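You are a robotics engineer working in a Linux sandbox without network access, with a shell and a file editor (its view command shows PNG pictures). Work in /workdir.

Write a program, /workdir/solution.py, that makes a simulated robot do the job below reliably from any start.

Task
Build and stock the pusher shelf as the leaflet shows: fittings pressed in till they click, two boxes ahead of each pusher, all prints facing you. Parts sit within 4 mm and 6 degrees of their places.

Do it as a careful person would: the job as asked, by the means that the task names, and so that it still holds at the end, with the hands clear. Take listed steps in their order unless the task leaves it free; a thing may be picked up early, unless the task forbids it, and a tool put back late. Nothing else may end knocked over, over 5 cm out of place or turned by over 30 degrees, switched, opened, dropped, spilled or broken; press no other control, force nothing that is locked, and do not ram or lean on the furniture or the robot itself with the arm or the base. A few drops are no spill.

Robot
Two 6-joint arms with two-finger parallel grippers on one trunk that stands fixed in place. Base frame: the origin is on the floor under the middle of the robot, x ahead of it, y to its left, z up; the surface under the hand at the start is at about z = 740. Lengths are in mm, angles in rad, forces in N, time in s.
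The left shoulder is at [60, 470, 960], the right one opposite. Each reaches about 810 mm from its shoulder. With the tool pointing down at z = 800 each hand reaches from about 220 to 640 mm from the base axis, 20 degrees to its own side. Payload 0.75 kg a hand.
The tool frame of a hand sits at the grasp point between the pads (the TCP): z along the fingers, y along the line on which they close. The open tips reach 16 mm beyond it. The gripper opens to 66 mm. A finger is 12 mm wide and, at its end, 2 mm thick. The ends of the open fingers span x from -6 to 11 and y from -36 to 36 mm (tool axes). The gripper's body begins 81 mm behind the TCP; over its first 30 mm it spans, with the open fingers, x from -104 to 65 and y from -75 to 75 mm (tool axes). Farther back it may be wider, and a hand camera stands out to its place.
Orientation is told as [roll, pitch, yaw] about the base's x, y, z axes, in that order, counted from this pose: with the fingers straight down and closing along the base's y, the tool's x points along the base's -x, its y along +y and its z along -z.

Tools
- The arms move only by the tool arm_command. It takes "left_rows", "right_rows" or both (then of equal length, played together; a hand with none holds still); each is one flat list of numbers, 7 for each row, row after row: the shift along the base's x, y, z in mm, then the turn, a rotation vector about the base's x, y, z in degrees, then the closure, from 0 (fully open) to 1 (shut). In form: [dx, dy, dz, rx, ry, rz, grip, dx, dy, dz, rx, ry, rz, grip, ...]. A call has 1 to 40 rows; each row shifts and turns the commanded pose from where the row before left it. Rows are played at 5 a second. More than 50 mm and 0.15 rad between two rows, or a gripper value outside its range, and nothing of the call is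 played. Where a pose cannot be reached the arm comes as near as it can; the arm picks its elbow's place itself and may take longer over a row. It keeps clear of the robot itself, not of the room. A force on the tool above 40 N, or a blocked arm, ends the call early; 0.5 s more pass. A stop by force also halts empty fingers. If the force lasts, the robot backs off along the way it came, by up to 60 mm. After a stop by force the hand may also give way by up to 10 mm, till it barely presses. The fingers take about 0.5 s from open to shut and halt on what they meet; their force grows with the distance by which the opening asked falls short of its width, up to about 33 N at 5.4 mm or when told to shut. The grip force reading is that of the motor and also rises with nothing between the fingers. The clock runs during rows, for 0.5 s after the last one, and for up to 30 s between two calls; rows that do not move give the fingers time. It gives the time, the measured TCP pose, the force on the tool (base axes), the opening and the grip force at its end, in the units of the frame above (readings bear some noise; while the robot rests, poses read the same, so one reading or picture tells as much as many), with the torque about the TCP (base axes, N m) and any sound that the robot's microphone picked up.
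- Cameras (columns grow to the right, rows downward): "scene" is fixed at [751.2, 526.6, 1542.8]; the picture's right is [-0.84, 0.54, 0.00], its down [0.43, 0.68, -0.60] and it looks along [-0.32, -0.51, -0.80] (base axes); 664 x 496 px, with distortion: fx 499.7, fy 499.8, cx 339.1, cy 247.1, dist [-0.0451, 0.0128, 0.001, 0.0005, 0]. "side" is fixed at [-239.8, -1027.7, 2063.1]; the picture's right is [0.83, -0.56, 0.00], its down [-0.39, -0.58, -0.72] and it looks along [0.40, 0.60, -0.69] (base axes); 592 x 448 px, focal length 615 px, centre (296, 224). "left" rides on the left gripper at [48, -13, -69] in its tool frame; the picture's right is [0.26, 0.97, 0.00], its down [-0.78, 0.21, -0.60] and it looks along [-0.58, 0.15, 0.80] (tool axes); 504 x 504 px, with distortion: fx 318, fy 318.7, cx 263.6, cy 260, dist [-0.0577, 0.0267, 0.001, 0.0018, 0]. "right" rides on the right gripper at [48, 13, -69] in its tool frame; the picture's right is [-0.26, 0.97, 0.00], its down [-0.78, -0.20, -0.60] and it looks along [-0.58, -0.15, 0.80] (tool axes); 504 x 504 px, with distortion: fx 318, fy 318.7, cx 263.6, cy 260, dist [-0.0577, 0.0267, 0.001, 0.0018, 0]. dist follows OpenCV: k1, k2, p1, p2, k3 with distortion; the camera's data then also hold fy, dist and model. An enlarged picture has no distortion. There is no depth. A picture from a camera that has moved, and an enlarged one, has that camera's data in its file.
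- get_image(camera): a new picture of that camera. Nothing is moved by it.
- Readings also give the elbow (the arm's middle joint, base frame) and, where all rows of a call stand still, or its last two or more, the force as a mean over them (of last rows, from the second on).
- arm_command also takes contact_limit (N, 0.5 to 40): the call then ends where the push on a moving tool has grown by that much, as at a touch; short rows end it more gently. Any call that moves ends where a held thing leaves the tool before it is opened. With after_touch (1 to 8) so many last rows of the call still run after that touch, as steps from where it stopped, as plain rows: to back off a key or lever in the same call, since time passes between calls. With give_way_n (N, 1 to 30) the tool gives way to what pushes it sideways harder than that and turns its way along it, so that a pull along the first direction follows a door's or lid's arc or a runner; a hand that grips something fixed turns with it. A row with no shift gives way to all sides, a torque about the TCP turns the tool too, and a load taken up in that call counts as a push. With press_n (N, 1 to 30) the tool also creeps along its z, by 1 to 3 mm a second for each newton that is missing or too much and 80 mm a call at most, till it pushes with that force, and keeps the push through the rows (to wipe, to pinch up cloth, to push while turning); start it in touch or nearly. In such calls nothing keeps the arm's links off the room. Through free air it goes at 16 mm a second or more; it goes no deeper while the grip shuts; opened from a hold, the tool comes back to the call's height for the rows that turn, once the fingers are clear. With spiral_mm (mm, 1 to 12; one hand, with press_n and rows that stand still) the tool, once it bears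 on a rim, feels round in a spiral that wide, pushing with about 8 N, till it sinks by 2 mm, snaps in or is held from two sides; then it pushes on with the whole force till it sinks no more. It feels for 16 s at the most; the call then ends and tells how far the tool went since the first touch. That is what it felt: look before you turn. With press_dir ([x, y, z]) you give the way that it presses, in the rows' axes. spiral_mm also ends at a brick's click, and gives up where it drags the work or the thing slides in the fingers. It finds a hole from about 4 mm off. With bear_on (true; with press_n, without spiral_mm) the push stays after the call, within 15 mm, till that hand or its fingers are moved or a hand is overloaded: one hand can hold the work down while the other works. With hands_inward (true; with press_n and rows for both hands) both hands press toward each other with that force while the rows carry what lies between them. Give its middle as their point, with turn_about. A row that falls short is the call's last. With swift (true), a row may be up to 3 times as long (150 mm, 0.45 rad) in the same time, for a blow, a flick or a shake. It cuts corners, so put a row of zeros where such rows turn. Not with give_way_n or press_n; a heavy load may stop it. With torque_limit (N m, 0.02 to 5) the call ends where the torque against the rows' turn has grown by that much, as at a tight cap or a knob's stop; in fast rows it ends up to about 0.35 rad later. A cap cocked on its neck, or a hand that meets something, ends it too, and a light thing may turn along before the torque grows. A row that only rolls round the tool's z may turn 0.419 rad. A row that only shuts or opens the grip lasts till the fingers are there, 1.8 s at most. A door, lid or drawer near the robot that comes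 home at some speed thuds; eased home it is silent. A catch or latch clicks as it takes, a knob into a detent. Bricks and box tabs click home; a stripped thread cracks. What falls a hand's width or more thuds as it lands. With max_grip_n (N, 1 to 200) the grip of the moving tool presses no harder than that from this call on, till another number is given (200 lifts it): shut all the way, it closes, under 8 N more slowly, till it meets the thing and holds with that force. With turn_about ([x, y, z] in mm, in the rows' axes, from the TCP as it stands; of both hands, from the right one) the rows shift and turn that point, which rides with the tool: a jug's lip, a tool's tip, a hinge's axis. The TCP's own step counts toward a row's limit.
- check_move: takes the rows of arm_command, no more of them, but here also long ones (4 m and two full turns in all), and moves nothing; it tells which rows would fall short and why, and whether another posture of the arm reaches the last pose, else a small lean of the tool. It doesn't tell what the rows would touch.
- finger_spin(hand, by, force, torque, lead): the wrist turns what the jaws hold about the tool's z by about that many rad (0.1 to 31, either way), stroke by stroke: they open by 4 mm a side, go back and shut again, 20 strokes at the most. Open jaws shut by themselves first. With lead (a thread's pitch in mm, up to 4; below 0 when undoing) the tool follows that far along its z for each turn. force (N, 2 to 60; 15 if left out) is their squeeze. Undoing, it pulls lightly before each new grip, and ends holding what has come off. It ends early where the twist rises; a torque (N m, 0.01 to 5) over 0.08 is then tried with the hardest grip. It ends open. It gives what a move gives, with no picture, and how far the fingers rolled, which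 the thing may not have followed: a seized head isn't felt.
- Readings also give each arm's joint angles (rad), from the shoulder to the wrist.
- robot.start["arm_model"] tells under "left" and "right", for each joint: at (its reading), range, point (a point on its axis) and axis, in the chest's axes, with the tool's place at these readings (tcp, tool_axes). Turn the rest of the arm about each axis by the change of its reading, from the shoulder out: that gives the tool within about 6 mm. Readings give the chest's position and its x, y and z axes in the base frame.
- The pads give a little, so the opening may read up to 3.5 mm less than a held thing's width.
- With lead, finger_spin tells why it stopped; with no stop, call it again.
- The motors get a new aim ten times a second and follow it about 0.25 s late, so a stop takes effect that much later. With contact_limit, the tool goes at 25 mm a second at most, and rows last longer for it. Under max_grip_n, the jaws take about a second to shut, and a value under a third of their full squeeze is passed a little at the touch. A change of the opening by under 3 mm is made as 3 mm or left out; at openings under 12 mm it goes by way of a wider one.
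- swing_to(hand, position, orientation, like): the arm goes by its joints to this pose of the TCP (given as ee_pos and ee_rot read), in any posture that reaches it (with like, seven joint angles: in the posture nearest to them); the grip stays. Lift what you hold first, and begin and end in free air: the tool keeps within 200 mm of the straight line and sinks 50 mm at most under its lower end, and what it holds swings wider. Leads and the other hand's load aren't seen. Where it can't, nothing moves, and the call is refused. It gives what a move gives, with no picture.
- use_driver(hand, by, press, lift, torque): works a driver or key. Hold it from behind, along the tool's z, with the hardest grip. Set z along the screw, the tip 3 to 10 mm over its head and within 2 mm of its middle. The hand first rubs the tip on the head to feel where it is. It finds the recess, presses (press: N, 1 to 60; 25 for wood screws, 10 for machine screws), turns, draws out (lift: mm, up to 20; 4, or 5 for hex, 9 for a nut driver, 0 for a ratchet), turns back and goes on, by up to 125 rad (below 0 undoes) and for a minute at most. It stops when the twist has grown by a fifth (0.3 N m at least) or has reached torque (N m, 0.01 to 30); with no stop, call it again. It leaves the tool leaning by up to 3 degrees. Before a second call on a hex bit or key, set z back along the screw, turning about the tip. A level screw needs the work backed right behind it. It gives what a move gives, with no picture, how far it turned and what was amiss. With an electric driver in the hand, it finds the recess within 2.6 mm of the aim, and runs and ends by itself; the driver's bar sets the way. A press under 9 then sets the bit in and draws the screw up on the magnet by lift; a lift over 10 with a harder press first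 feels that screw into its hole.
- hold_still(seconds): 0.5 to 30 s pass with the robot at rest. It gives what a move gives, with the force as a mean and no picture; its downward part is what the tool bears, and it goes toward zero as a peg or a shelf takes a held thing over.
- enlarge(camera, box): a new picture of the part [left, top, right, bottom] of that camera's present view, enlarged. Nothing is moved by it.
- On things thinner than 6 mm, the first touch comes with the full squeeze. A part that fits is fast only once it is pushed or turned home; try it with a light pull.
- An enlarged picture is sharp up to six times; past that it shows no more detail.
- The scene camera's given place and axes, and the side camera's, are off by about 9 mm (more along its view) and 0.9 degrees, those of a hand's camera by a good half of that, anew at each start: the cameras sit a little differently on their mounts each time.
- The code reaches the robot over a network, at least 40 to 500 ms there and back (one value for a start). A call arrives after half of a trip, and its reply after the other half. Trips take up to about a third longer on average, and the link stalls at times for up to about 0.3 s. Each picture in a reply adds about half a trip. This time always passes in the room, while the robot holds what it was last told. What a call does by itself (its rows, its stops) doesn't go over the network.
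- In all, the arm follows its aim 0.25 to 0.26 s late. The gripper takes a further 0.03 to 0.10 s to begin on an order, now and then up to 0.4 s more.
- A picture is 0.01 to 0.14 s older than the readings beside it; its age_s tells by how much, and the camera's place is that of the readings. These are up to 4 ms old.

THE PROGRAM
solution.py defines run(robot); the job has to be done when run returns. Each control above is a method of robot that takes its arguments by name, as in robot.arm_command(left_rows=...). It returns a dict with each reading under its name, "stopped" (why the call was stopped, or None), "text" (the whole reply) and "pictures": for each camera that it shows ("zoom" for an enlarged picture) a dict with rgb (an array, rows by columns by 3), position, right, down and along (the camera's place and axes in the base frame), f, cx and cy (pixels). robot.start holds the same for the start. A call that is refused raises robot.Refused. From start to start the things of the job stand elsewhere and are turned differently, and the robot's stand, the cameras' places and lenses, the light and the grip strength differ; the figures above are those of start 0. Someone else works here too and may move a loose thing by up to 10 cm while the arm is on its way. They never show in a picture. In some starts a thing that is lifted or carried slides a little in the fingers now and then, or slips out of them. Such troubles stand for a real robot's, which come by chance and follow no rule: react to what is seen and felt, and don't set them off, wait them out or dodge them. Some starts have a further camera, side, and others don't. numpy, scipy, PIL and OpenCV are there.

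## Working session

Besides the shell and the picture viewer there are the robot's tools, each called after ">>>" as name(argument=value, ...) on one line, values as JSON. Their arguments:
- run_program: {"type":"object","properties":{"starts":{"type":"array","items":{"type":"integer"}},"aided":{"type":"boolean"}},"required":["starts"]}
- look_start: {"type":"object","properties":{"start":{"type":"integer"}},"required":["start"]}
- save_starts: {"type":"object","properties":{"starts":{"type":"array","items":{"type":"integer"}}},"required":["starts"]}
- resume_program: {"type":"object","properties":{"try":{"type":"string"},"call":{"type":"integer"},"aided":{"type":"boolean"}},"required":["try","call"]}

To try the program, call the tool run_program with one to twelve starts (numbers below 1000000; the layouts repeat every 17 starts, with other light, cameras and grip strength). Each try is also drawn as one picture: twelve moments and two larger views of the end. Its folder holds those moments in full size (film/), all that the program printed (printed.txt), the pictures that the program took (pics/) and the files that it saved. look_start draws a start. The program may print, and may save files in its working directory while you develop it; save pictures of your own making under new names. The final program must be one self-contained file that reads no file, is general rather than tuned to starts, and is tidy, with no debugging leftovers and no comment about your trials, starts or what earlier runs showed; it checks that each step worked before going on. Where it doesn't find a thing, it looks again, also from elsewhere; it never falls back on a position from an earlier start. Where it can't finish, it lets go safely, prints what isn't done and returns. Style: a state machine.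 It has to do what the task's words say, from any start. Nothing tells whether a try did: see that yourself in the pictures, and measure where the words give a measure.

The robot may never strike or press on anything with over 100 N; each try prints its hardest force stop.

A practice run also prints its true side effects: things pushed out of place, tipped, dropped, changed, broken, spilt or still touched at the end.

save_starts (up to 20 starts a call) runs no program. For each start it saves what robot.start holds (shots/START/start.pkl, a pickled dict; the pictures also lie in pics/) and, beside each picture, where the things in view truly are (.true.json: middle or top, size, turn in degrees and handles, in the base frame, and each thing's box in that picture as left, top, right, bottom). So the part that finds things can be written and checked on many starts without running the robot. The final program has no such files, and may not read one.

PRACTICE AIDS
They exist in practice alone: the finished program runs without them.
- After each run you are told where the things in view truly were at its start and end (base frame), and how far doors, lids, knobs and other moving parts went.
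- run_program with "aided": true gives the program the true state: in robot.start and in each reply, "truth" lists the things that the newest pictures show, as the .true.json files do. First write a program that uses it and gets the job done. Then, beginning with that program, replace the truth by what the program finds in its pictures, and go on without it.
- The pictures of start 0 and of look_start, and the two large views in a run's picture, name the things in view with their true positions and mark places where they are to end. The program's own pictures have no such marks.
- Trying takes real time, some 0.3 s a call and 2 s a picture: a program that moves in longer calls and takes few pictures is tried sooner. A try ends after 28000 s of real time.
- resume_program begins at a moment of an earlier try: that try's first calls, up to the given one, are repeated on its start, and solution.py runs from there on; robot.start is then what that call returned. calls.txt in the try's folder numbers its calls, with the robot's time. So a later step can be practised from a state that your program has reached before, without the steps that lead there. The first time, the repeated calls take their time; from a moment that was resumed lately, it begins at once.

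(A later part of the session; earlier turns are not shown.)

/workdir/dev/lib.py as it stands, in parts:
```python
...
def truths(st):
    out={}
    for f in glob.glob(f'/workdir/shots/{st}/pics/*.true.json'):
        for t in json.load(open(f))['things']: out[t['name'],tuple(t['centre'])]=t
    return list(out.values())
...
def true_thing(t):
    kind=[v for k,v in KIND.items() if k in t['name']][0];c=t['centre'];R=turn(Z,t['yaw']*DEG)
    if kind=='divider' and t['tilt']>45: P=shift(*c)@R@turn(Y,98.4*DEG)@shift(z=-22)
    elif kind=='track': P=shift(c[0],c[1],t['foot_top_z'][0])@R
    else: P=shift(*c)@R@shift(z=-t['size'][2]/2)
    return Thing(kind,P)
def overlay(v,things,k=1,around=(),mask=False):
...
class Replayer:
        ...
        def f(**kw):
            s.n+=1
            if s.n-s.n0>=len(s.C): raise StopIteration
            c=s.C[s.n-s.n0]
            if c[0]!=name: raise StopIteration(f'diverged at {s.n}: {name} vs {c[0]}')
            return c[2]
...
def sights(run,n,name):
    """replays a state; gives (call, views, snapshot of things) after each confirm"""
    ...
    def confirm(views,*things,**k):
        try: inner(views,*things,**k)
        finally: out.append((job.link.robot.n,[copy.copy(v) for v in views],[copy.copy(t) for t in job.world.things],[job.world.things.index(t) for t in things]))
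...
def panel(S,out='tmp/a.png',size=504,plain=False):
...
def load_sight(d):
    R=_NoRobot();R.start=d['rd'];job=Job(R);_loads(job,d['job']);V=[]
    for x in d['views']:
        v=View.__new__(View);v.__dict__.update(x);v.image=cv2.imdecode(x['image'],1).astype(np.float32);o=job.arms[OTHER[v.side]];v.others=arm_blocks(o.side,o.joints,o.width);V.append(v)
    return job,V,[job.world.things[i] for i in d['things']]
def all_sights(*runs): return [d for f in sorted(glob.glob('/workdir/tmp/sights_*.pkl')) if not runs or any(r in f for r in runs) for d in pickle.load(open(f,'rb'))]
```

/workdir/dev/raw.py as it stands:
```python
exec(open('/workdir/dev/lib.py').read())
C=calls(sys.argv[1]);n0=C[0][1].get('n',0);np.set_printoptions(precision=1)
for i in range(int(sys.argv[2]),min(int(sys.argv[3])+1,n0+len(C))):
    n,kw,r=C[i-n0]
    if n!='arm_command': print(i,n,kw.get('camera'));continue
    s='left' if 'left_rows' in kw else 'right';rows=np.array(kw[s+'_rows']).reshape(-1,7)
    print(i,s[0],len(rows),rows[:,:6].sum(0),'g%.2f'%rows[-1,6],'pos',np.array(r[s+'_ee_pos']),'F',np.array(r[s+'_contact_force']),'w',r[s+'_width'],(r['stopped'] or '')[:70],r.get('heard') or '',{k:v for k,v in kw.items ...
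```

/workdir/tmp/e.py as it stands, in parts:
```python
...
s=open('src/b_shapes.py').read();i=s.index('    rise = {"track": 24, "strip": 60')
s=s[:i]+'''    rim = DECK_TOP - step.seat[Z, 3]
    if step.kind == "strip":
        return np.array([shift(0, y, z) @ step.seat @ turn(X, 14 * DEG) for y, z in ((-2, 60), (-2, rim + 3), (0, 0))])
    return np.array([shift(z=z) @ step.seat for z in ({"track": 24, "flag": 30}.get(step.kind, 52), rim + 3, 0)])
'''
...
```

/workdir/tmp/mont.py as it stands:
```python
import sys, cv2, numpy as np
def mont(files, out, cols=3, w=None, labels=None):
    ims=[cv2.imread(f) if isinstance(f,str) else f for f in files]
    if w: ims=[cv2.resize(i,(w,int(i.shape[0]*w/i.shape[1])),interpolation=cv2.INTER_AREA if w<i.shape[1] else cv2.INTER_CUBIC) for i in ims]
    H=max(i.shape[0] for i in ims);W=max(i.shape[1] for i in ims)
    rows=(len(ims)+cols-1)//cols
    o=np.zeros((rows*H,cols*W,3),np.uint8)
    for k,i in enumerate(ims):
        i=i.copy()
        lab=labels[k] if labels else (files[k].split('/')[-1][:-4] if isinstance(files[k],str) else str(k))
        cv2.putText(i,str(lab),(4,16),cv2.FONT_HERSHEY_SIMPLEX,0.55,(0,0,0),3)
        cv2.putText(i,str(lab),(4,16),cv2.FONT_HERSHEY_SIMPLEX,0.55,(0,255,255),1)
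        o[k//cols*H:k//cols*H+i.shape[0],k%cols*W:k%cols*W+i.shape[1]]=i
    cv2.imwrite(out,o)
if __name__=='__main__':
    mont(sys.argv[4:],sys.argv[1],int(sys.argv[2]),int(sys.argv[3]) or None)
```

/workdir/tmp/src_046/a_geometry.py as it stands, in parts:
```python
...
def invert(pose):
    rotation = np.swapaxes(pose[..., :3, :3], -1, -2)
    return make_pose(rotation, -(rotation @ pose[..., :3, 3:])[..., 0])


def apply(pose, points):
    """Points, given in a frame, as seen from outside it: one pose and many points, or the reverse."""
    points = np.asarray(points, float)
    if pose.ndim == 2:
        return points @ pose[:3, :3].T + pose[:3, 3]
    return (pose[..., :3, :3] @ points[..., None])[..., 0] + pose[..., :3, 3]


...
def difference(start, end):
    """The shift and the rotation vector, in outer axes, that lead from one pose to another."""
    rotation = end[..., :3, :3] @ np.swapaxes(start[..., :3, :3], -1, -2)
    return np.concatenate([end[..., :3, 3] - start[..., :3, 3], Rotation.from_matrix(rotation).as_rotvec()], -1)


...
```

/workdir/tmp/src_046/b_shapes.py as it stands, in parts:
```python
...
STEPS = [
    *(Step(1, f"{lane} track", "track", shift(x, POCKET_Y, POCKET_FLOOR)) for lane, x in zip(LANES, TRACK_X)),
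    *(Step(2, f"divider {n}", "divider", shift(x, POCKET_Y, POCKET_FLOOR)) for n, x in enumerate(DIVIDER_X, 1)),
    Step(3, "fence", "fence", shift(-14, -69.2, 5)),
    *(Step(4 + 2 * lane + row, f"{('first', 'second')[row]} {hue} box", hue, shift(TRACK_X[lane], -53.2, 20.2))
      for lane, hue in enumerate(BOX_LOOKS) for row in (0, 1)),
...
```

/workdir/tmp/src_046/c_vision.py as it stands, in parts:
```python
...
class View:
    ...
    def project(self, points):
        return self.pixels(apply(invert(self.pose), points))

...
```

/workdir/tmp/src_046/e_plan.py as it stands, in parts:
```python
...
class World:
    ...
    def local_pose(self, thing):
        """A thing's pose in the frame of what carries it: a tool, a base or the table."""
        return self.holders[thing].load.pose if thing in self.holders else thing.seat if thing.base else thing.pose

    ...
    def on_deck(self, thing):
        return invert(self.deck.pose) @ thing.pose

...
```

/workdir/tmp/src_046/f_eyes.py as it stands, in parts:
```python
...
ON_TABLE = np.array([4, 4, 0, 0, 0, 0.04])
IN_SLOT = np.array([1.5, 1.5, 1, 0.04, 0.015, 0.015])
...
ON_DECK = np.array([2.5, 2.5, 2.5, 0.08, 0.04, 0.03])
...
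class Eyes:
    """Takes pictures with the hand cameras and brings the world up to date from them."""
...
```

View /workdir/tmp/a.png

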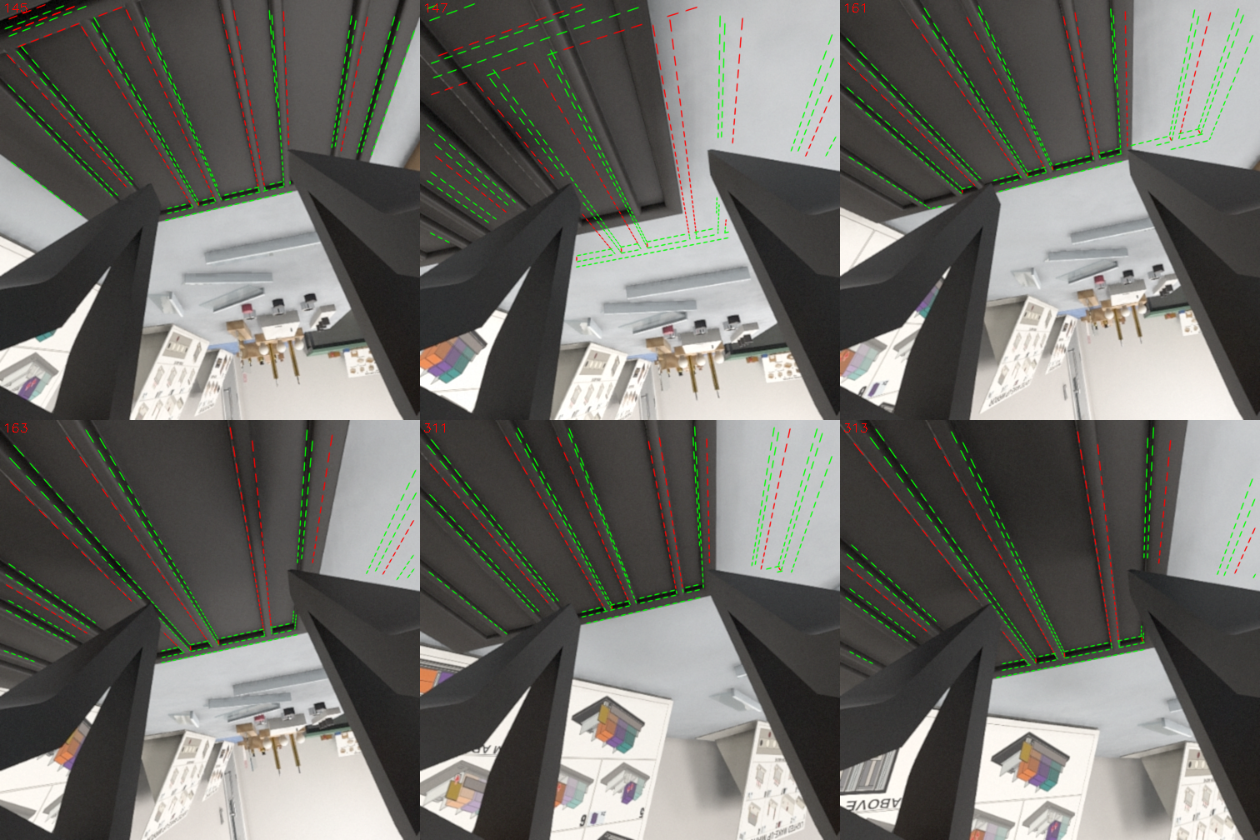

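```bash
cd /workdir; python3 dev/brief.py 046_start19 512 772 1; python3 dev/brief.py 046_start32 520 664 1
```

```text
[512 t=1086] reach fence fence score 35 [(right, 4, 0)] h2 h2
 524:pick 525 take width 3.0 tip [383.6 -59.6 782.9]
 526:insert S[0.4 3.1 106.5 -0.6 0 -0.1]
 530:fit_in h1 S[-0.5 -1.7 11.6 0.8 0.2 0.1] h1 S[0 -0.6 13.9 1.1 0.2 0.2] P11@47.7 P15@47.7 P19@47.6 P24@47.6 P27@47.5 S[-3.8 0.5 6 2.2 3.7 0.3] P2@48.2 P6@47.8 P9@47.7 P12@47.6 P17@47.5 P21@47.5 P25@47.4 S[-0.8 0.4 6.2 3.1 3.4 0.4] P2@47.8 P6@47.6 P9@47.5 P12@47.2 P15@47.1 P19@46.8 P20@46.4 P23@45.8 S[4.1 2.1 5.1 4.8 2.1 -0.1] !!fit_in the fence does not go in
 569:recover
 570:insert S[-2.3 1 100.7 1.1 0.4 -1.2]
 575:fit_in h0 S[0.4 -3.6 14.8 -2.9 0.1 2] h0 S[-0.5 -0.2 14.9 -0.1 0.5 0.1] P15@52.9 P20@52.8 P23@52.9 P31@52.7 S[-3 3.1 10.2 1.1 0.9 0.3] P14@52.4 P19@52.3 P24@52.2 P26@52.2 S[-6.8 5.5 10.7 -0.4 1.3 0.5] !!fit_in the fence does not go in
 597:recover
 598:insert S[-0.5 4 96.3 0.3 -1.9 -0.6]
 603:fit_in h2 S[1.3 -1.5 11.9 -1.5 -0.4 0.6] h4 S[-0.3 -0.4 15.8 -1.9 0.4 0] h0 S[-0.3 0.8 14.3 0.3 0.1 0.3] P12@47.5 P18@47.4 P19@47.3 P24@47.1 P29@46.9 S[-1.5 0.6 1.3 0.1 1.7 0]
 630:press_home h1 P15@69.3 P20@69.4 P24@69.3 P31@68.8
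 642:check S[-5.9 0.1 5.8 3.5 3.5 0.2]
[645 t=1364] reach fence fence score 0 [(left, 4, 23), (right, 4, 30)] h0 h0
 653:pick 654 take width 3.0 tip [448.4 -24.4 802.4]
 655:hand_over h1 h0 664 take width 3.0 tip [353.8 8.1 937.9]
 666:insert S[2.8 1.4 102.4 -0.6 -2.9 -1.1]
 672:fit_in h1 S[-0.1 -1.8 12 0.2 1.7 1] h1 S[-0.9 0.2 14.8 0.2 0.5 0.4] h3 P17@53.9 P20@53.9 P26@53.7 S[-2.8 0.5 8.9 0.2 2.5 0.3] P3@53.3 P4@48.8 P8@48.8 P13@48.7 P15@48.8 P22@48.6 P26@48.5 S[2.1 0.1 5.8 2 4.7 1] P4@48.5 P8@47.6 P9@47.3 P11@46.8 P15@46.6 P18@46.4 P23@46.1 P23@45.5 S[6.7 0 3.8 1.9 3.3 1.2] !!fit_in the fence does not go in
 713:recover
 714:insert S[2.1 1.1 102.6 0 -2.1 -0.8]
 718:fit_in h1 S[0.3 -0.9 11.5 0 1.8 0.9] h2 S[-0.3 -0.5 16 0.2 -1 -0.4] h0 P18@54.5 P20@54.4 P26@54.4 S[-4 3.7 10.7 0.8 2 -0.2] P3@54.7 P3@51.9 P5@49.0 P12@48.5 P14@48.4 P20@48.4 P24@48.3 P29@48.1 S[3.7 0.3 5.7 1.5 4.6 0.9] P2@47.6 P5@47.4 P10@47.2 P12@46.9 P14@46.6 P18@46.5 P21@46.3 P23@46.1 S[6.5 0.3 4.5 2.1 3.9 0.6] !!fit_in the fence does not go in
 758:recover
 759:set_down h3
 771:park
 772:report
END 772 1609.8

[520 t=1162] reach fence fence score 25 [(right, 4, 23)] h1 h3
 532:pick 533 take width 2.8 tip [391.5 93.3 784.4]
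 534:insert S[-2 -3.2 99.7 -6.3 3.6 -0.7]
 538:fit_in h6 S[-0.6 0.8 13.7 0.8 0.5 0.6] P7@57.0 P12@54.9 P16@54.9 P20@54.8 P25@54.8 S[1.4 -7.2 19.2 -4.6 -0.9 -0.4] P18@54.2 P19@54.1 P25@54.0 S[-0.1 -7.2 18.7 -5.4 -0.6 -0.2] !!fit_in the fence does not go in
 563:recover
 564:insert S[5.5 2.8 85.4 1.7 -0.9 0.1]
 568:fit_in h6 S[1.2 0 63.3 3.3 0.2 0.7] h6 S[1.9 -0.1 24.2 2.3 -2.8 1] h0 S[-0.3 0.4 14.3 0.7 1 1.3] h1 P23@50.0 P29@49.9 S[0.5 0.4 15.1 0.9 0.5 1.2] P12@49.6 P15@49.6 P20@49.4 P25@49.3 S[2.4 -0.2 15.6 3.2 2.5 1.8] !!fit_in the fence does not go in
 605:recover
 606:insert S[-7.4 -7.3 94.1 -5.7 13.8 0.3]
 610:fit_in h6 S[1.1 -0.5 19.3 2.3 -3.4 1.1] h4 S[-0.5 4.1 14.6 7.2 2 -0.4] h6 S[-0.7 2.2 14.5 -0.8 2.7 0] h1 P26@48.9 S[-0.6 1.1 12 -0.3 0.9 -0.6] P5@42.1 P8@41.9 P13@41.8 P16@41.8 P18@41.7 P25@41.6 S[-6.6 -4.6 6.6 -4.1 -2.5 0.8] P-0@44.3 P2@43.7 P5@42.3 P8@40.8 P12@38.5 P17@38.3 SNAP P20@37.4
[664 t=1489] reach teal first teal box score 30 [(right, 28, 8)]
```

```bash
cd /workdir; export OMP_NUM_THREADS=1 OPENBLAS_NUM_THREADS=1; cat > tmp/v.py <<'E'
exec(open('/workdir/dev/lib.py').read())
r='046_start19'
S=sights(r,530,'fit_in')
print([s[0] for s in S])
rows=[]
for n,views,things,idx in S[1:5]:
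    t=things[idx[-1]];v=views[1]
    rows.append(np.vstack([overlay(v,sh,1,[u for u in things if u is not t])[60:400] for sh in ([],[t])]))
cv2.imwrite('tmp/a.png',np.hstack(rows))
E
python3 tmp/v.py
```

```text
ended the fence does not go in
[534, 537, 546, 557, 569]
```

View /workdir/tmp/a.png

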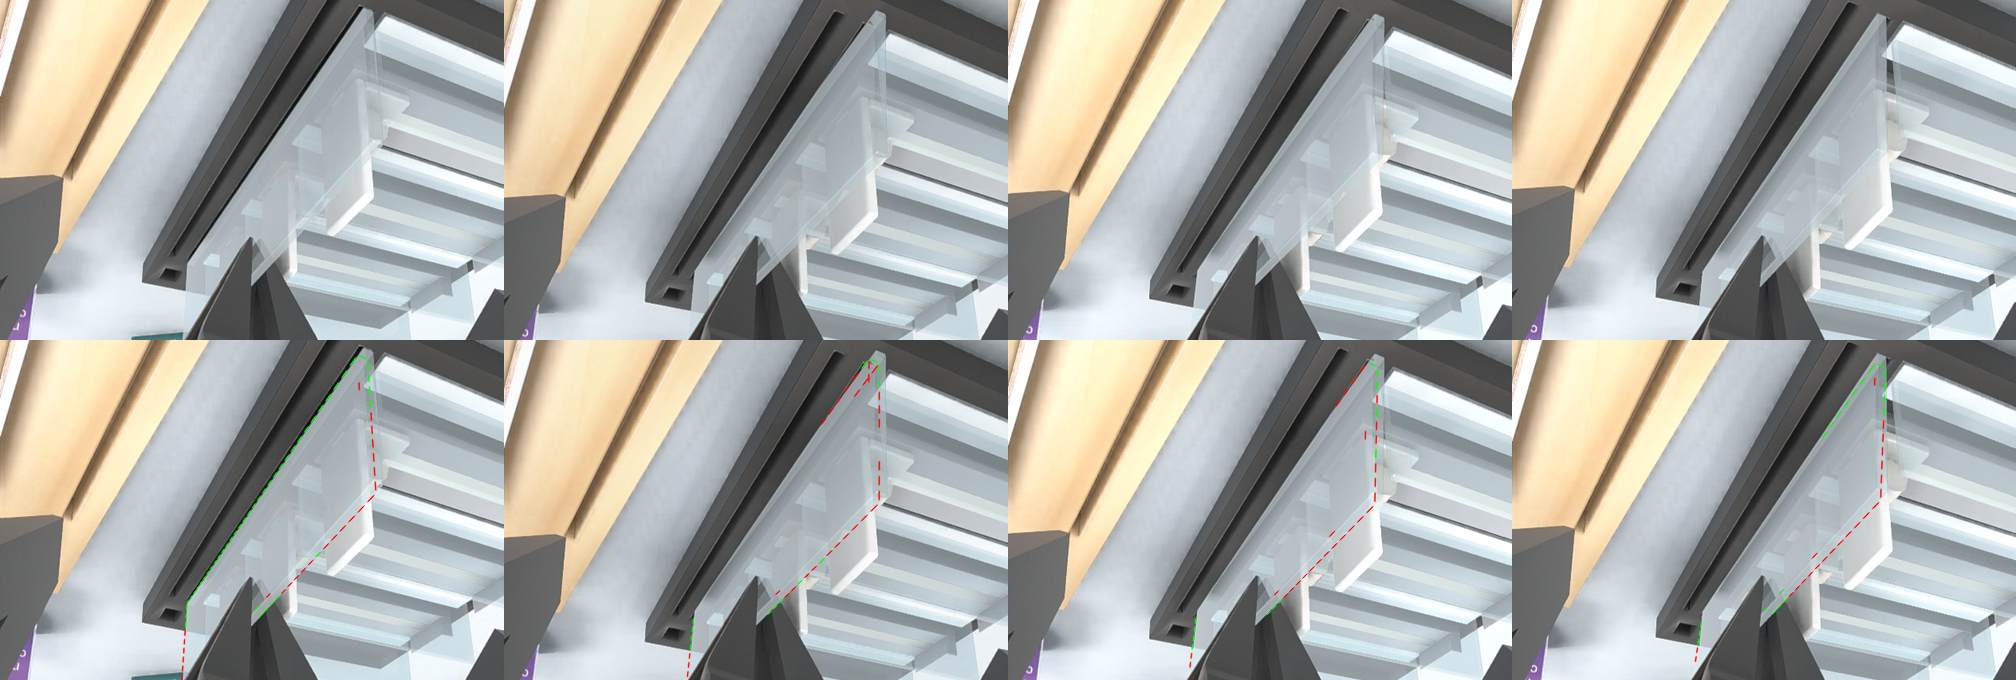

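```bash
cd /workdir; export OMP_NUM_THREADS=1 OPENBLAS_NUM_THREADS=1; cat > tmp/v.py <<'E'
exec(open('/workdir/dev/lib.py').read())
r='046_start19'
S=sights(r,530,'fit_in')[1:5]+sights(r,603,'fit_in')[-2:]
rows=[]
for n,views,things,idx in S:
    t=things[idx[-1]];v=views[1];deck=things[idx[0]];k=4
    c=v.project(apply(deck.pose,(-100,-72,16)))*k
    a=[cv2.getRectSubPix(overlay(v,sh,k,[u for u in things if u not in sh]),(320,320),tuple(map(float,c))) for sh in ([],[t,deck])]
    cv2.putText(a[0],str(n),(3,14),0,.5,(0,0,255),1)
    rows.append(np.vstack(a))
cv2.imwrite('tmp/a.png',np.hstack(rows))
E
python3 tmp/v.py; python3 dev/raw.py 046_start19 544 568
```

```text
ended the fence does not go in
544 r 7 [18.  17.1 47.9  4.5 -4.8  0.2] g1.00 pos [ 450.9 -105.3  801.9] F [ 2.6  3.3 -0.4] w 3.0   
545 get_image right
546 enlarge left
547 r 4 [-2.6 -2.4 -7.2 -0.6  0.7 -0. ] g1.00 pos [ 450.8 -105.4  802.1] F [ 1.3 -0.4  1.7] w 3.0   
548 r 3 [ 0.4 -8.  -0.  -0.  -0.   0. ] g1.00 pos [ 450.3 -107.5  802. ] F [5.7 8.1 2.5] w 3.0   
549 r 4 [-2.9 -2.6 -7.1 -0.7  0.7 -0. ] g1.00 pos [ 450.2 -107.9  801.8] F [6.6 8.1 6.4] w 3.0   
550 r 4 [-2.9 -2.7 -7.  -0.7  0.7 -0. ] g1.00 pos [ 450.1 -108.   801.7] F [7.  7.2 9.1] w 3.0   
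551 r 4 [-3.  -2.8 -6.9 -0.7  0.7 -0. ] g1.00 pos [ 450.  -108.1  801.6] F [ 6.5  8.8 12.5] w 3.0   
552 r 4 [-3.1 -2.8 -6.8 -0.7  0.8 -0. ] g1.00 pos [ 449.8 -108.1  801.5] F [ 6.8  7.9 17.4] w 3.0   
553 r 3 [-3.2 -2.9 -6.7 -0.7  0.7 -0. ] g1.00 pos [ 449.7 -108.2  801.5] F [ 6.2  6.7 20.6] w 3.0   
554 r 3 [-3.2 -3.  -6.6 -0.7  0.7 -0. ] g1.00 pos [ 449.7 -108.2  801.4] F [ 7.7  8.5 25.3] w 3.0   
555 r 7 [19.4 24.4 48.2  5.5 -5.7  0.3] g1.00 pos [ 450.2 -108.3  801.8] F [ 1.7  1.8 -0.7] w 3.0   
556 get_image right
557 enlarge left
558 r 4 [-2.7 -2.5 -7.1 -0.7  0.7 -0. ] g1.00 pos [ 450.3 -108.2  801.8] F [2.7 2.5 2.4] w 3.0   
559 r 3 [ 0.4 -8.  -0.  -0.  -0.   0. ] g1.00 pos [ 449.9 -110.7  801.7] F [5.9 6.7 2.1] w 3.0   
560 r 4 [-3.  -2.7 -7.  -0.7  0.8 -0. ] g1.00 pos [ 449.6 -111.1  801.6] F [6.4 7.3 5.5] w 3.0   
561 r 4 [-3.1 -2.8 -7.  -0.7  0.8 -0. ] g1.00 pos [ 449.5 -111.1  801.5] F [7.1 8.5 8.8] w 3.0   
562 r 4 [-3.1 -2.9 -6.9 -0.7  0.8 -0. ] g1.00 pos [ 449.9 -112.7  801.2] F [ 6.7  6.8 11.8] w 3.0   
563 r 4 [-3.2 -2.9 -6.8 -0.7  0.8 -0. ] g1.00 pos [ 450.  -112.7  801.1] F [ 9.5  9.8 14.9] w 3.0   
564 r 4 [-3.2 -3.  -6.7 -0.7  0.8 -0. ] g1.00 pos [ 450.  -112.6  800.8] F [10.  10.6 19.2] w 3.0   
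565 r 3 [-3.3 -3.1 -6.6 -0.7  0.8 -0. ] g1.00 pos [ 450.3 -112.7  800.4] F [10.3 11.2 20.1] w 3.0   
566 r 3 [-3.4 -3.1 -6.5 -0.7  0.8 -0. ] g1.00 pos [ 450.  -112.5  799.8] F [ 7.7  7.  23.1] w 3.0   
567 r 8 [25.  26.8 52.9  6.2 -6.6  0.4] g1.00 pos [ 450.4 -112.4  800.5] F [-0.5  0.  -1.3] w 3.0   
568 get_image right
```

View /workdir/tmp/a.png

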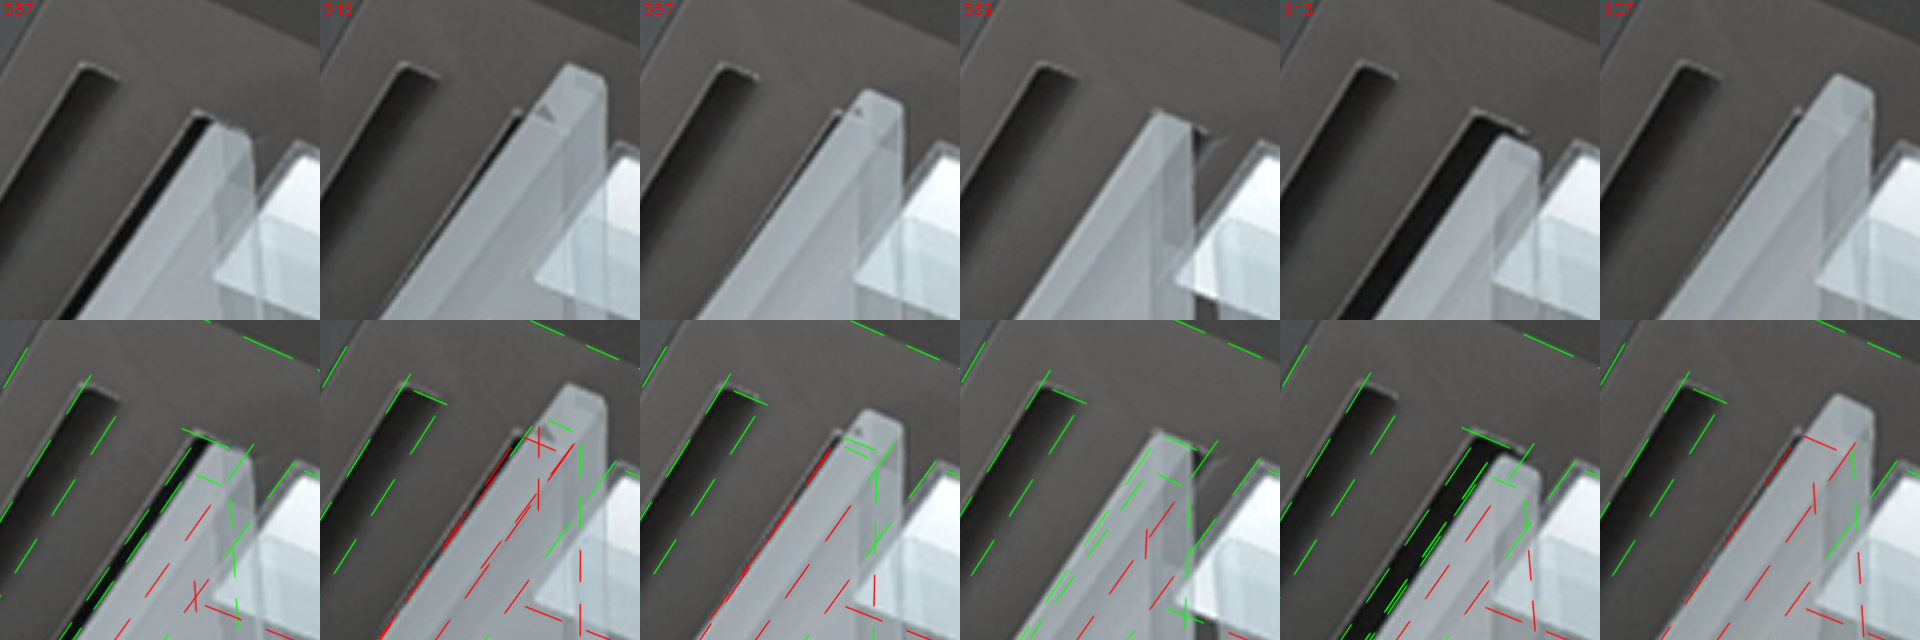

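```bash
cd /workdir; export OMP_NUM_THREADS=1 OPENBLAS_NUM_THREADS=1; cat dev/mksights.py; python3 dev/mksights.py 046_start17 046_start19 046_start26 > /dev/null & python3 dev/mksights.py 046_start27 046_start31 046_start32 >/dev/null; wait; ls -la tmp/sights*; python3 dev/brief.py 046_start19 512 526 2 | cut -c1-250;python3 dev/brief.py 046_start32 520 534 2 | cut -c1-250; python3 -c "
exec(open('/workdir/dev/lib.py').read())
for st in range(17):
    T=truths(st);f=[t for t in T if 'fence' in t['name']];s=[t for t in T if 'strip' in t['name']]
    if f and s: print(st,f[0]['size'],s[0]['size'],(invert(true_thing(s[0]).pose)@true_thing(f[0]).pose)[:3,3])
"
```

```text
exec(open('/workdir/dev/lib.py').read())
# collects every confirm() of the runs (replayed with the run's own code) into tmp/sights_RUN.pkl
for run in sys.argv[1:]:
    out=[];SS=states(run);R0=Replayer(run)
    for k,s in enumerate(SS):
        if s[1] not in('insert','fit_in','stock','reach','hand_over','set_down'): continue
        R=R0;R.n=s[0];job=Job(R);job.link.readings.update(R.readings());_loads(job,s[2]);_LOG[1]=R
        inner=job.eyes.confirm
        def confirm(views,*things,**kw):
            V=[dict(v.__dict__,image=cv2.imencode('.png',v.image.astype(np.uint8))[1],others=(v.others.poses,v.others.halves,v.others.looks)) for v in views]
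            del job.eyes.confirm
            out.append(dict(run=run,n=R.n,state=s[1],job=_dumps(job),rd={k:v for k,v in job.link.readings.items() if k!='pictures'},views=V,things=[job.world.things.index(t) for t in things],kw=kw,kind=things[-1].kind))
            job.eyes.confirm=confirm
            inner(views,*things,**kw)
        job.eyes.confirm=confirm
        try: getattr(job,s[1])()
        except (Trouble,StopIteration) as e: pass
    pickle.dump(out,open(f'/workdir/tmp/sights_{run}.pkl','wb'));print(run,len(out))
-rw-r--r-- 1 agent agent  68515726 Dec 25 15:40 tmp/sights_045_start1.pkl
-rw-r--r-- 1 agent agent  10353578 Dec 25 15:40 tmp/sights_045_start13.pkl
-rw-r--r-- 1 agent agent 125320458 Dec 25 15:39 tmp/sights_045_start2.pkl
-rw-r--r-- 1 agent agent  10724911 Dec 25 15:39 tmp/sights_045_start3.pkl
-rw-r--r-- 1 agent agent  13797656 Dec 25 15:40 tmp/sights_045_start4.pkl
-rw-r--r-- 1 agent agent 152709701 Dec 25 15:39 tmp/sights_045_start6.pkl
-rw-r--r-- 1 agent agent   7180567 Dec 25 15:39 tmp/sights_045_start9.pkl
-rw-r--r-- 1 agent agent  41013985 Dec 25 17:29 tmp/sights_046_start17.pkl
-rw-r--r-- 1 agent agent  88433057 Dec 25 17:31 tmp/sights_046_start19.pkl
-rw-r--r-- 1 agent agent  42911445 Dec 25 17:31 tmp/sights_046_start26.pkl
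-rw-r--r-- 1 agent agent  49772528 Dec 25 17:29 tmp/sights_046_start27.pkl
-rw-r--r-- 1 agent agent  45864121 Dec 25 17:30 tmp/sights_046_start31.pkl
-rw-r--r-- 1 agent agent 124387422 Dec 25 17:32 tmp/sights_046_start32.pkl

[512 t=1086] reach fence fence score 35 [(right, 4, 0)]
   try 80 [-0.3 0.3 0] try 78 [-1.5 -9.8 0] try 81 [0.7 10.3 0] 516 measure fe62 st78 st83 fl41 di55 di61 di59 tr48 tr52 d=[-2.3 0.5 -0.3 0.2 0 0.1] drift [1 0 1 7 3 -3] 0.2s
   519 measure fe75 st71 fl45 di43 di37 tr48 tr46 d=[1.4 -0.6 -0.2 0.1 -0.2 -0.4] drift [1 0 1 5 1 2] 0.1s h2[0.4 1.1 0.6] h2[-0.6 0.2 0.9]
 524:pick 525 take width 3.0 tip [383.6 -59.6 782.9]
 526:insert

[520 t=1162] reach fence fence score 25 [(right, 4, 23)]
   try 72 [-0.4 9.6 0] try 73 [-1.2 -1.6 0] try 57 [-1.9 -1.5 0] 524 measure fe63 st72 st74 d=[1.3 1 0 -0.1 -1.4 -0.6] drift [0 -1 0 6 3 3] 0.1s
   527 measure fe55 st76 d=[1.8 1 0.2 0.3 -0.8 -0.2] drift [0 -1 0 2 0 0] 0.1s h1[0.3 0.8 -1.2] h3[-0.5 0 -0.1]
 532:pick 533 take width 2.8 tip [391.5 93.3 784.4]
 534:insert
0 [180.0, 4.0, 55.0] [180.0, 3.0, 36.0] [ 0.2 40.2 -2.5]
1 [180.0, 4.0, 55.0] [180.0, 3.0, 36.0] [ 0.6 40.  -2.5]
2 [180.0, 4.0, 55.0] [180.0, 3.0, 36.0] [-0.2 40.2 -2.5]
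3 [180.0, 4.0, 55.0] [180.0, 3.0, 36.0] [ 0.  40.  -2.5]
4 [180.0, 4.0, 55.0] [180.0, 3.0, 36.0] [-0.1 40.3 -2.5]
5 [180.0, 4.0, 55.0] [180.0, 3.0, 36.0] [-0.2 40.2 -2.5]
6 [180.0, 4.0, 55.0] [180.0, 3.0, 36.0] [ 0.2 39.5 -2.5]
7 [180.0, 4.0, 55.0] [180.0, 3.0, 36.0] [ 0.  40.  -2.5]
8 [180.0, 4.0, 55.0] [180.0, 3.0, 36.0] [-0.3 40.  -2.5]
9 [180.0, 4.0, 55.0] [180.0, 3.0, 36.0] [ 0.7 40.  -2.5]
10 [180.0, 4.0, 55.0] [180.0, 3.0, 36.0] [ 0.  40.  -2.5]
11 [180.0, 4.0, 55.0] [180.0, 3.0, 36.0] [-0.7 40.  -2.5]
12 [180.0, 4.0, 55.0] [180.0, 3.0, 36.0] [ 0.1 39.2 -2.5]
13 [180.0, 4.0, 55.0] [180.0, 3.0, 36.0] [ 0.3 40.  -2.5]
14 [180.0, 4.0, 55.0] [180.0, 3.0, 36.0] [ 0.4 40.  -2.5]
15 [180.0, 4.0, 55.0] [180.0, 3.0, 36.0] [-0.4 40.  -2.5]
16 [180.0, 4.0, 55.0] [180.0, 3.0, 36.0] [ 0.4 40.  -2.5]
```

```bash
cd /workdir; export OMP_NUM_THREADS=1 OPENBLAS_NUM_THREADS=1; cat > tmp/v.py <<'E'
exec(open('/workdir/dev/lib.py').read())
def freedom(self, thing):
    world = self.world
    if thing in world.holders:
        _, closing, along = abs(world.local_pose(thing)[:3, :3])
        return np.append((2.5 - 2.1 * closing), 0.04 + 0.04 * closing - 0.025 * along)
    if thing.base is world.stand:
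        return IN_SLOT
    return ON_DECK if thing in world.aboard else ON_TABLE
Eyes.freedom=freedom
ims=[]
for run in sys.argv[1:]:
  for d in all_sights(run):
    if d['kind']!='fence' or d['state'] not in('insert','fit_in'): continue
    job,V,T=load_sight(d);t=T[-1];deck=T[0];before=job.world.local_pose(t);seat=STEPS[7].seat
    try: job.eyes.confirm(V,*T,**d['kw'])
    except Trouble: pass
    dx=difference(np.eye(4),invert(before)@job.world.local_pose(t));e=difference(seat,job.world.on_deck(t))
    v=V[1];k=3;c=v.project(apply(t.pose,(-88,0,6)))*k
    im=cv2.getRectSubPix(overlay(v,[t],k,[u for u in job.world.things if u is not t]),(200,200),tuple(map(float,c)))
    cv2.putText(im,'%s %d dx%.1f z%.0f'%(run[-2:],d['n'],dx[0],e[2]),(3,14),0,.45,(0,255,255),1);ims.append(im)
ims=ims[:54];ims+=[ims[0]*0]*(-len(ims)%9);cv2.imwrite('tmp/a.png',np.vstack([np.hstack(ims[i:i+9]) for i in range(0,len(ims),9)]))
E
python3 tmp/v.py 046_start19 046_start32
```

```text
(no output)
```

View /workdir/tmp/a.png

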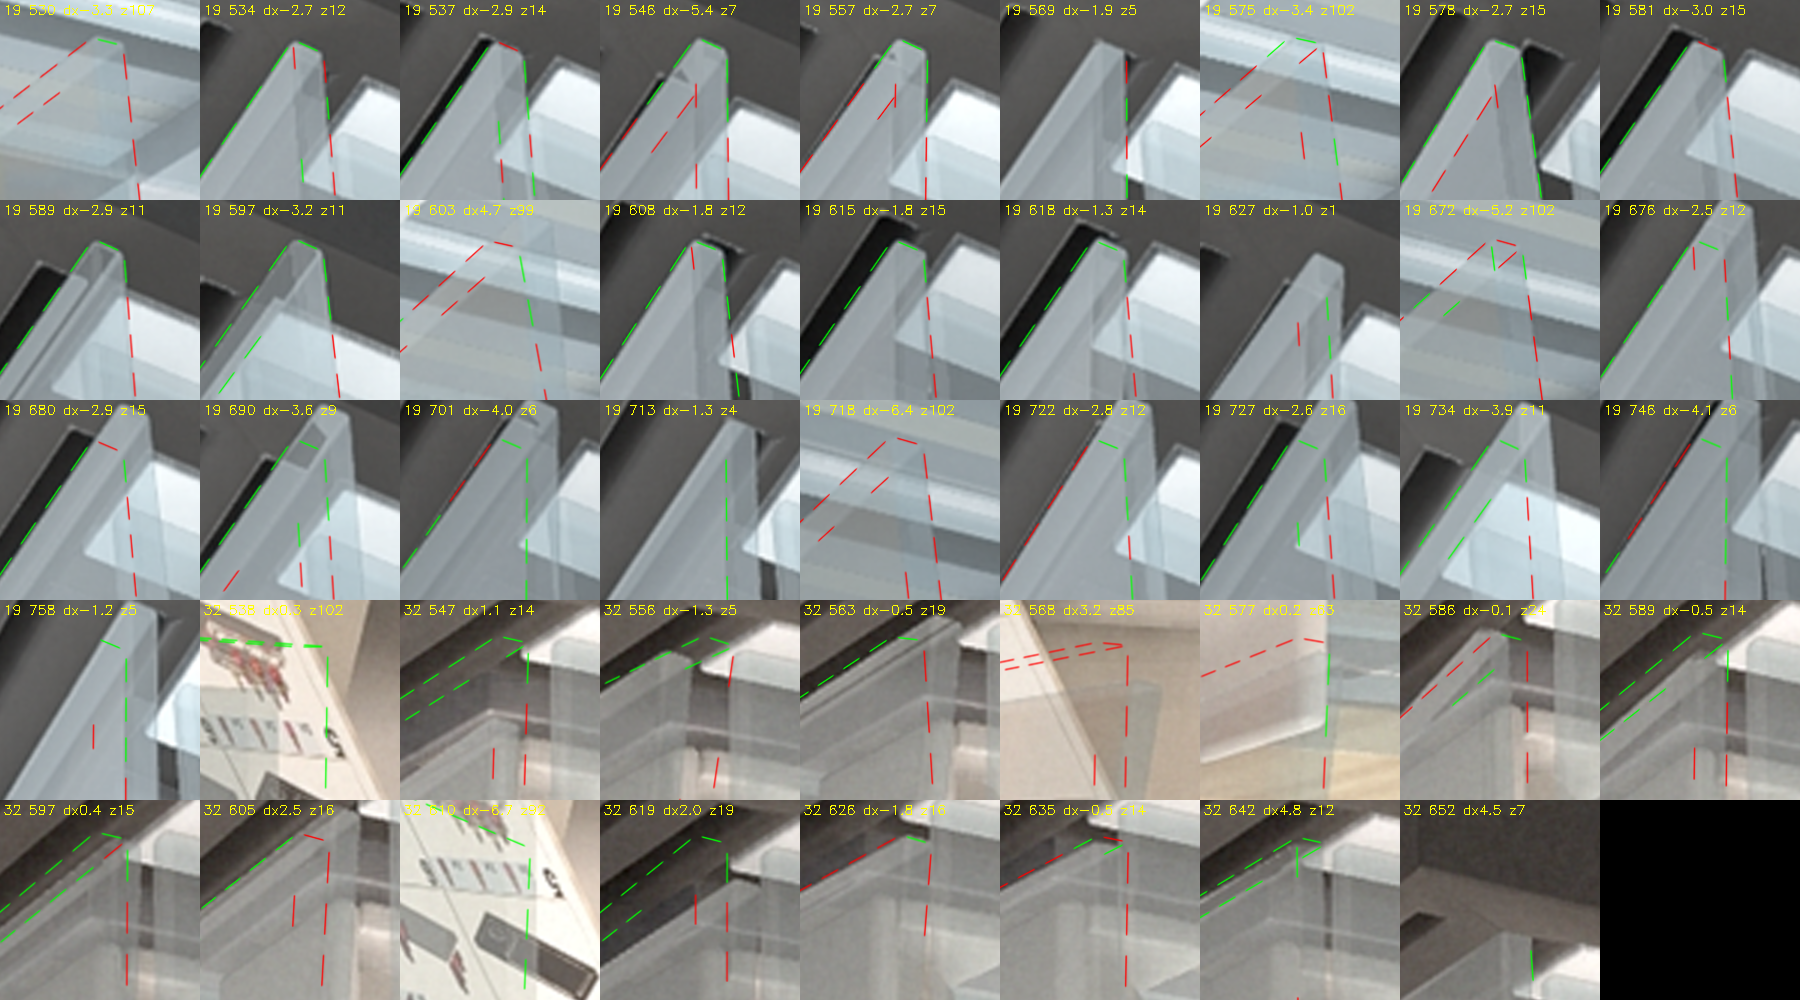

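```bash
cd /workdir; export OMP_NUM_THREADS=1 OPENBLAS_NUM_THREADS=1; cat > tmp/v.py <<'E'
exec(open('/workdir/dev/lib.py').read())
r='046_start32'
S=sights(r,534,'insert')+sights(r,538,'fit_in')[:2]
panel(S,plain=True,size=440)
E
python3 tmp/v.py; python3 dev/brief.py 046_start32 534 563 2 | cut -c1-300
```

```text
ended the fence does not go in

 534:insert
   try 67 [-2.7 -2.3 0] try 31 [-7.3 7.9 0] try 67 [-2.6 -16.1 0] try 67 [-2.7 11.4 0] try 64 [-3.1 22.2 0] try 67 [10 -2.4 0] try 67 [-15.4 -2.3 0] try 30 [-3 2.2 -6.4] try 33 [1.7 2.5 -6.2] try 35 [-1. S[-2 -3.2 99.7 -6.3 3.6 -0.7]
 538:fit_in h6[-0.9 -0.7 -0.1]
   547 measure de62 fe56 te60 pu71 st46 or62 fl61 di73 di49 di69 di71 tr62 tr60 tr57 d=[-0.1 1.3 0 0 0 0.2] drift [-1 1 1 2 6 -6] [2 0 5 -3 -4 8] hand [1.6 1.1 8.6 -5 -4.6 2.4] 1.5s S[-0.6 0.8 13.7 0.8 0.5 0.6] P7@57.0 P12@54.9 P16@54.9 P20@54.8 P25@54.8
   556 measure de55 fe34 te67 pu76 st69 or62 fl59 di73 di52 di68 di72 tr63 tr58 tr55 d=[0 -0.5 0 0 0 -0.1] drift [-1 1 0 2 7 -6] [3 -2 5 -4 -6 9] hand [1.2 0.7 8.8 -4 -7.5 1.9] 1.4s
   try 61 [-3.4 -1.1 16.3] try 37 [-0.5 -0.5 -5] try 43 [3.2 5.5 0.7] 556 measure de59 fe54 te67 pu76 st69 or71 fl59 di74 di51 di69 di72 tr63 tr58 tr55 d=[0 -0.2 0 0 0 0] drift [-1 0 0 2 7 -6] [3 -2 5 -4 S[1.4 -7.2 19.2 -4.6 -0.9 -0.4] P18@54.2 P19@54.1 P25@54.0
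   563 measure de60 fe60 te65 pu76 st68 or61 fl53 di75 di52 di65 di77 tr62 tr55 tr55 d=[0.5 0.3 0 0 0 0.2] drift [0 1 1 -1 6 -6] [4 -2 5 -3 -5 10] hand [-4.2 1.4 -10.3 -10.9 -2.5 6] 1.4s S[-0.1 -7.2 18.7 -5.4 -0.6 -0.2] !!fit_in the fence does not go in
 563:recover
```

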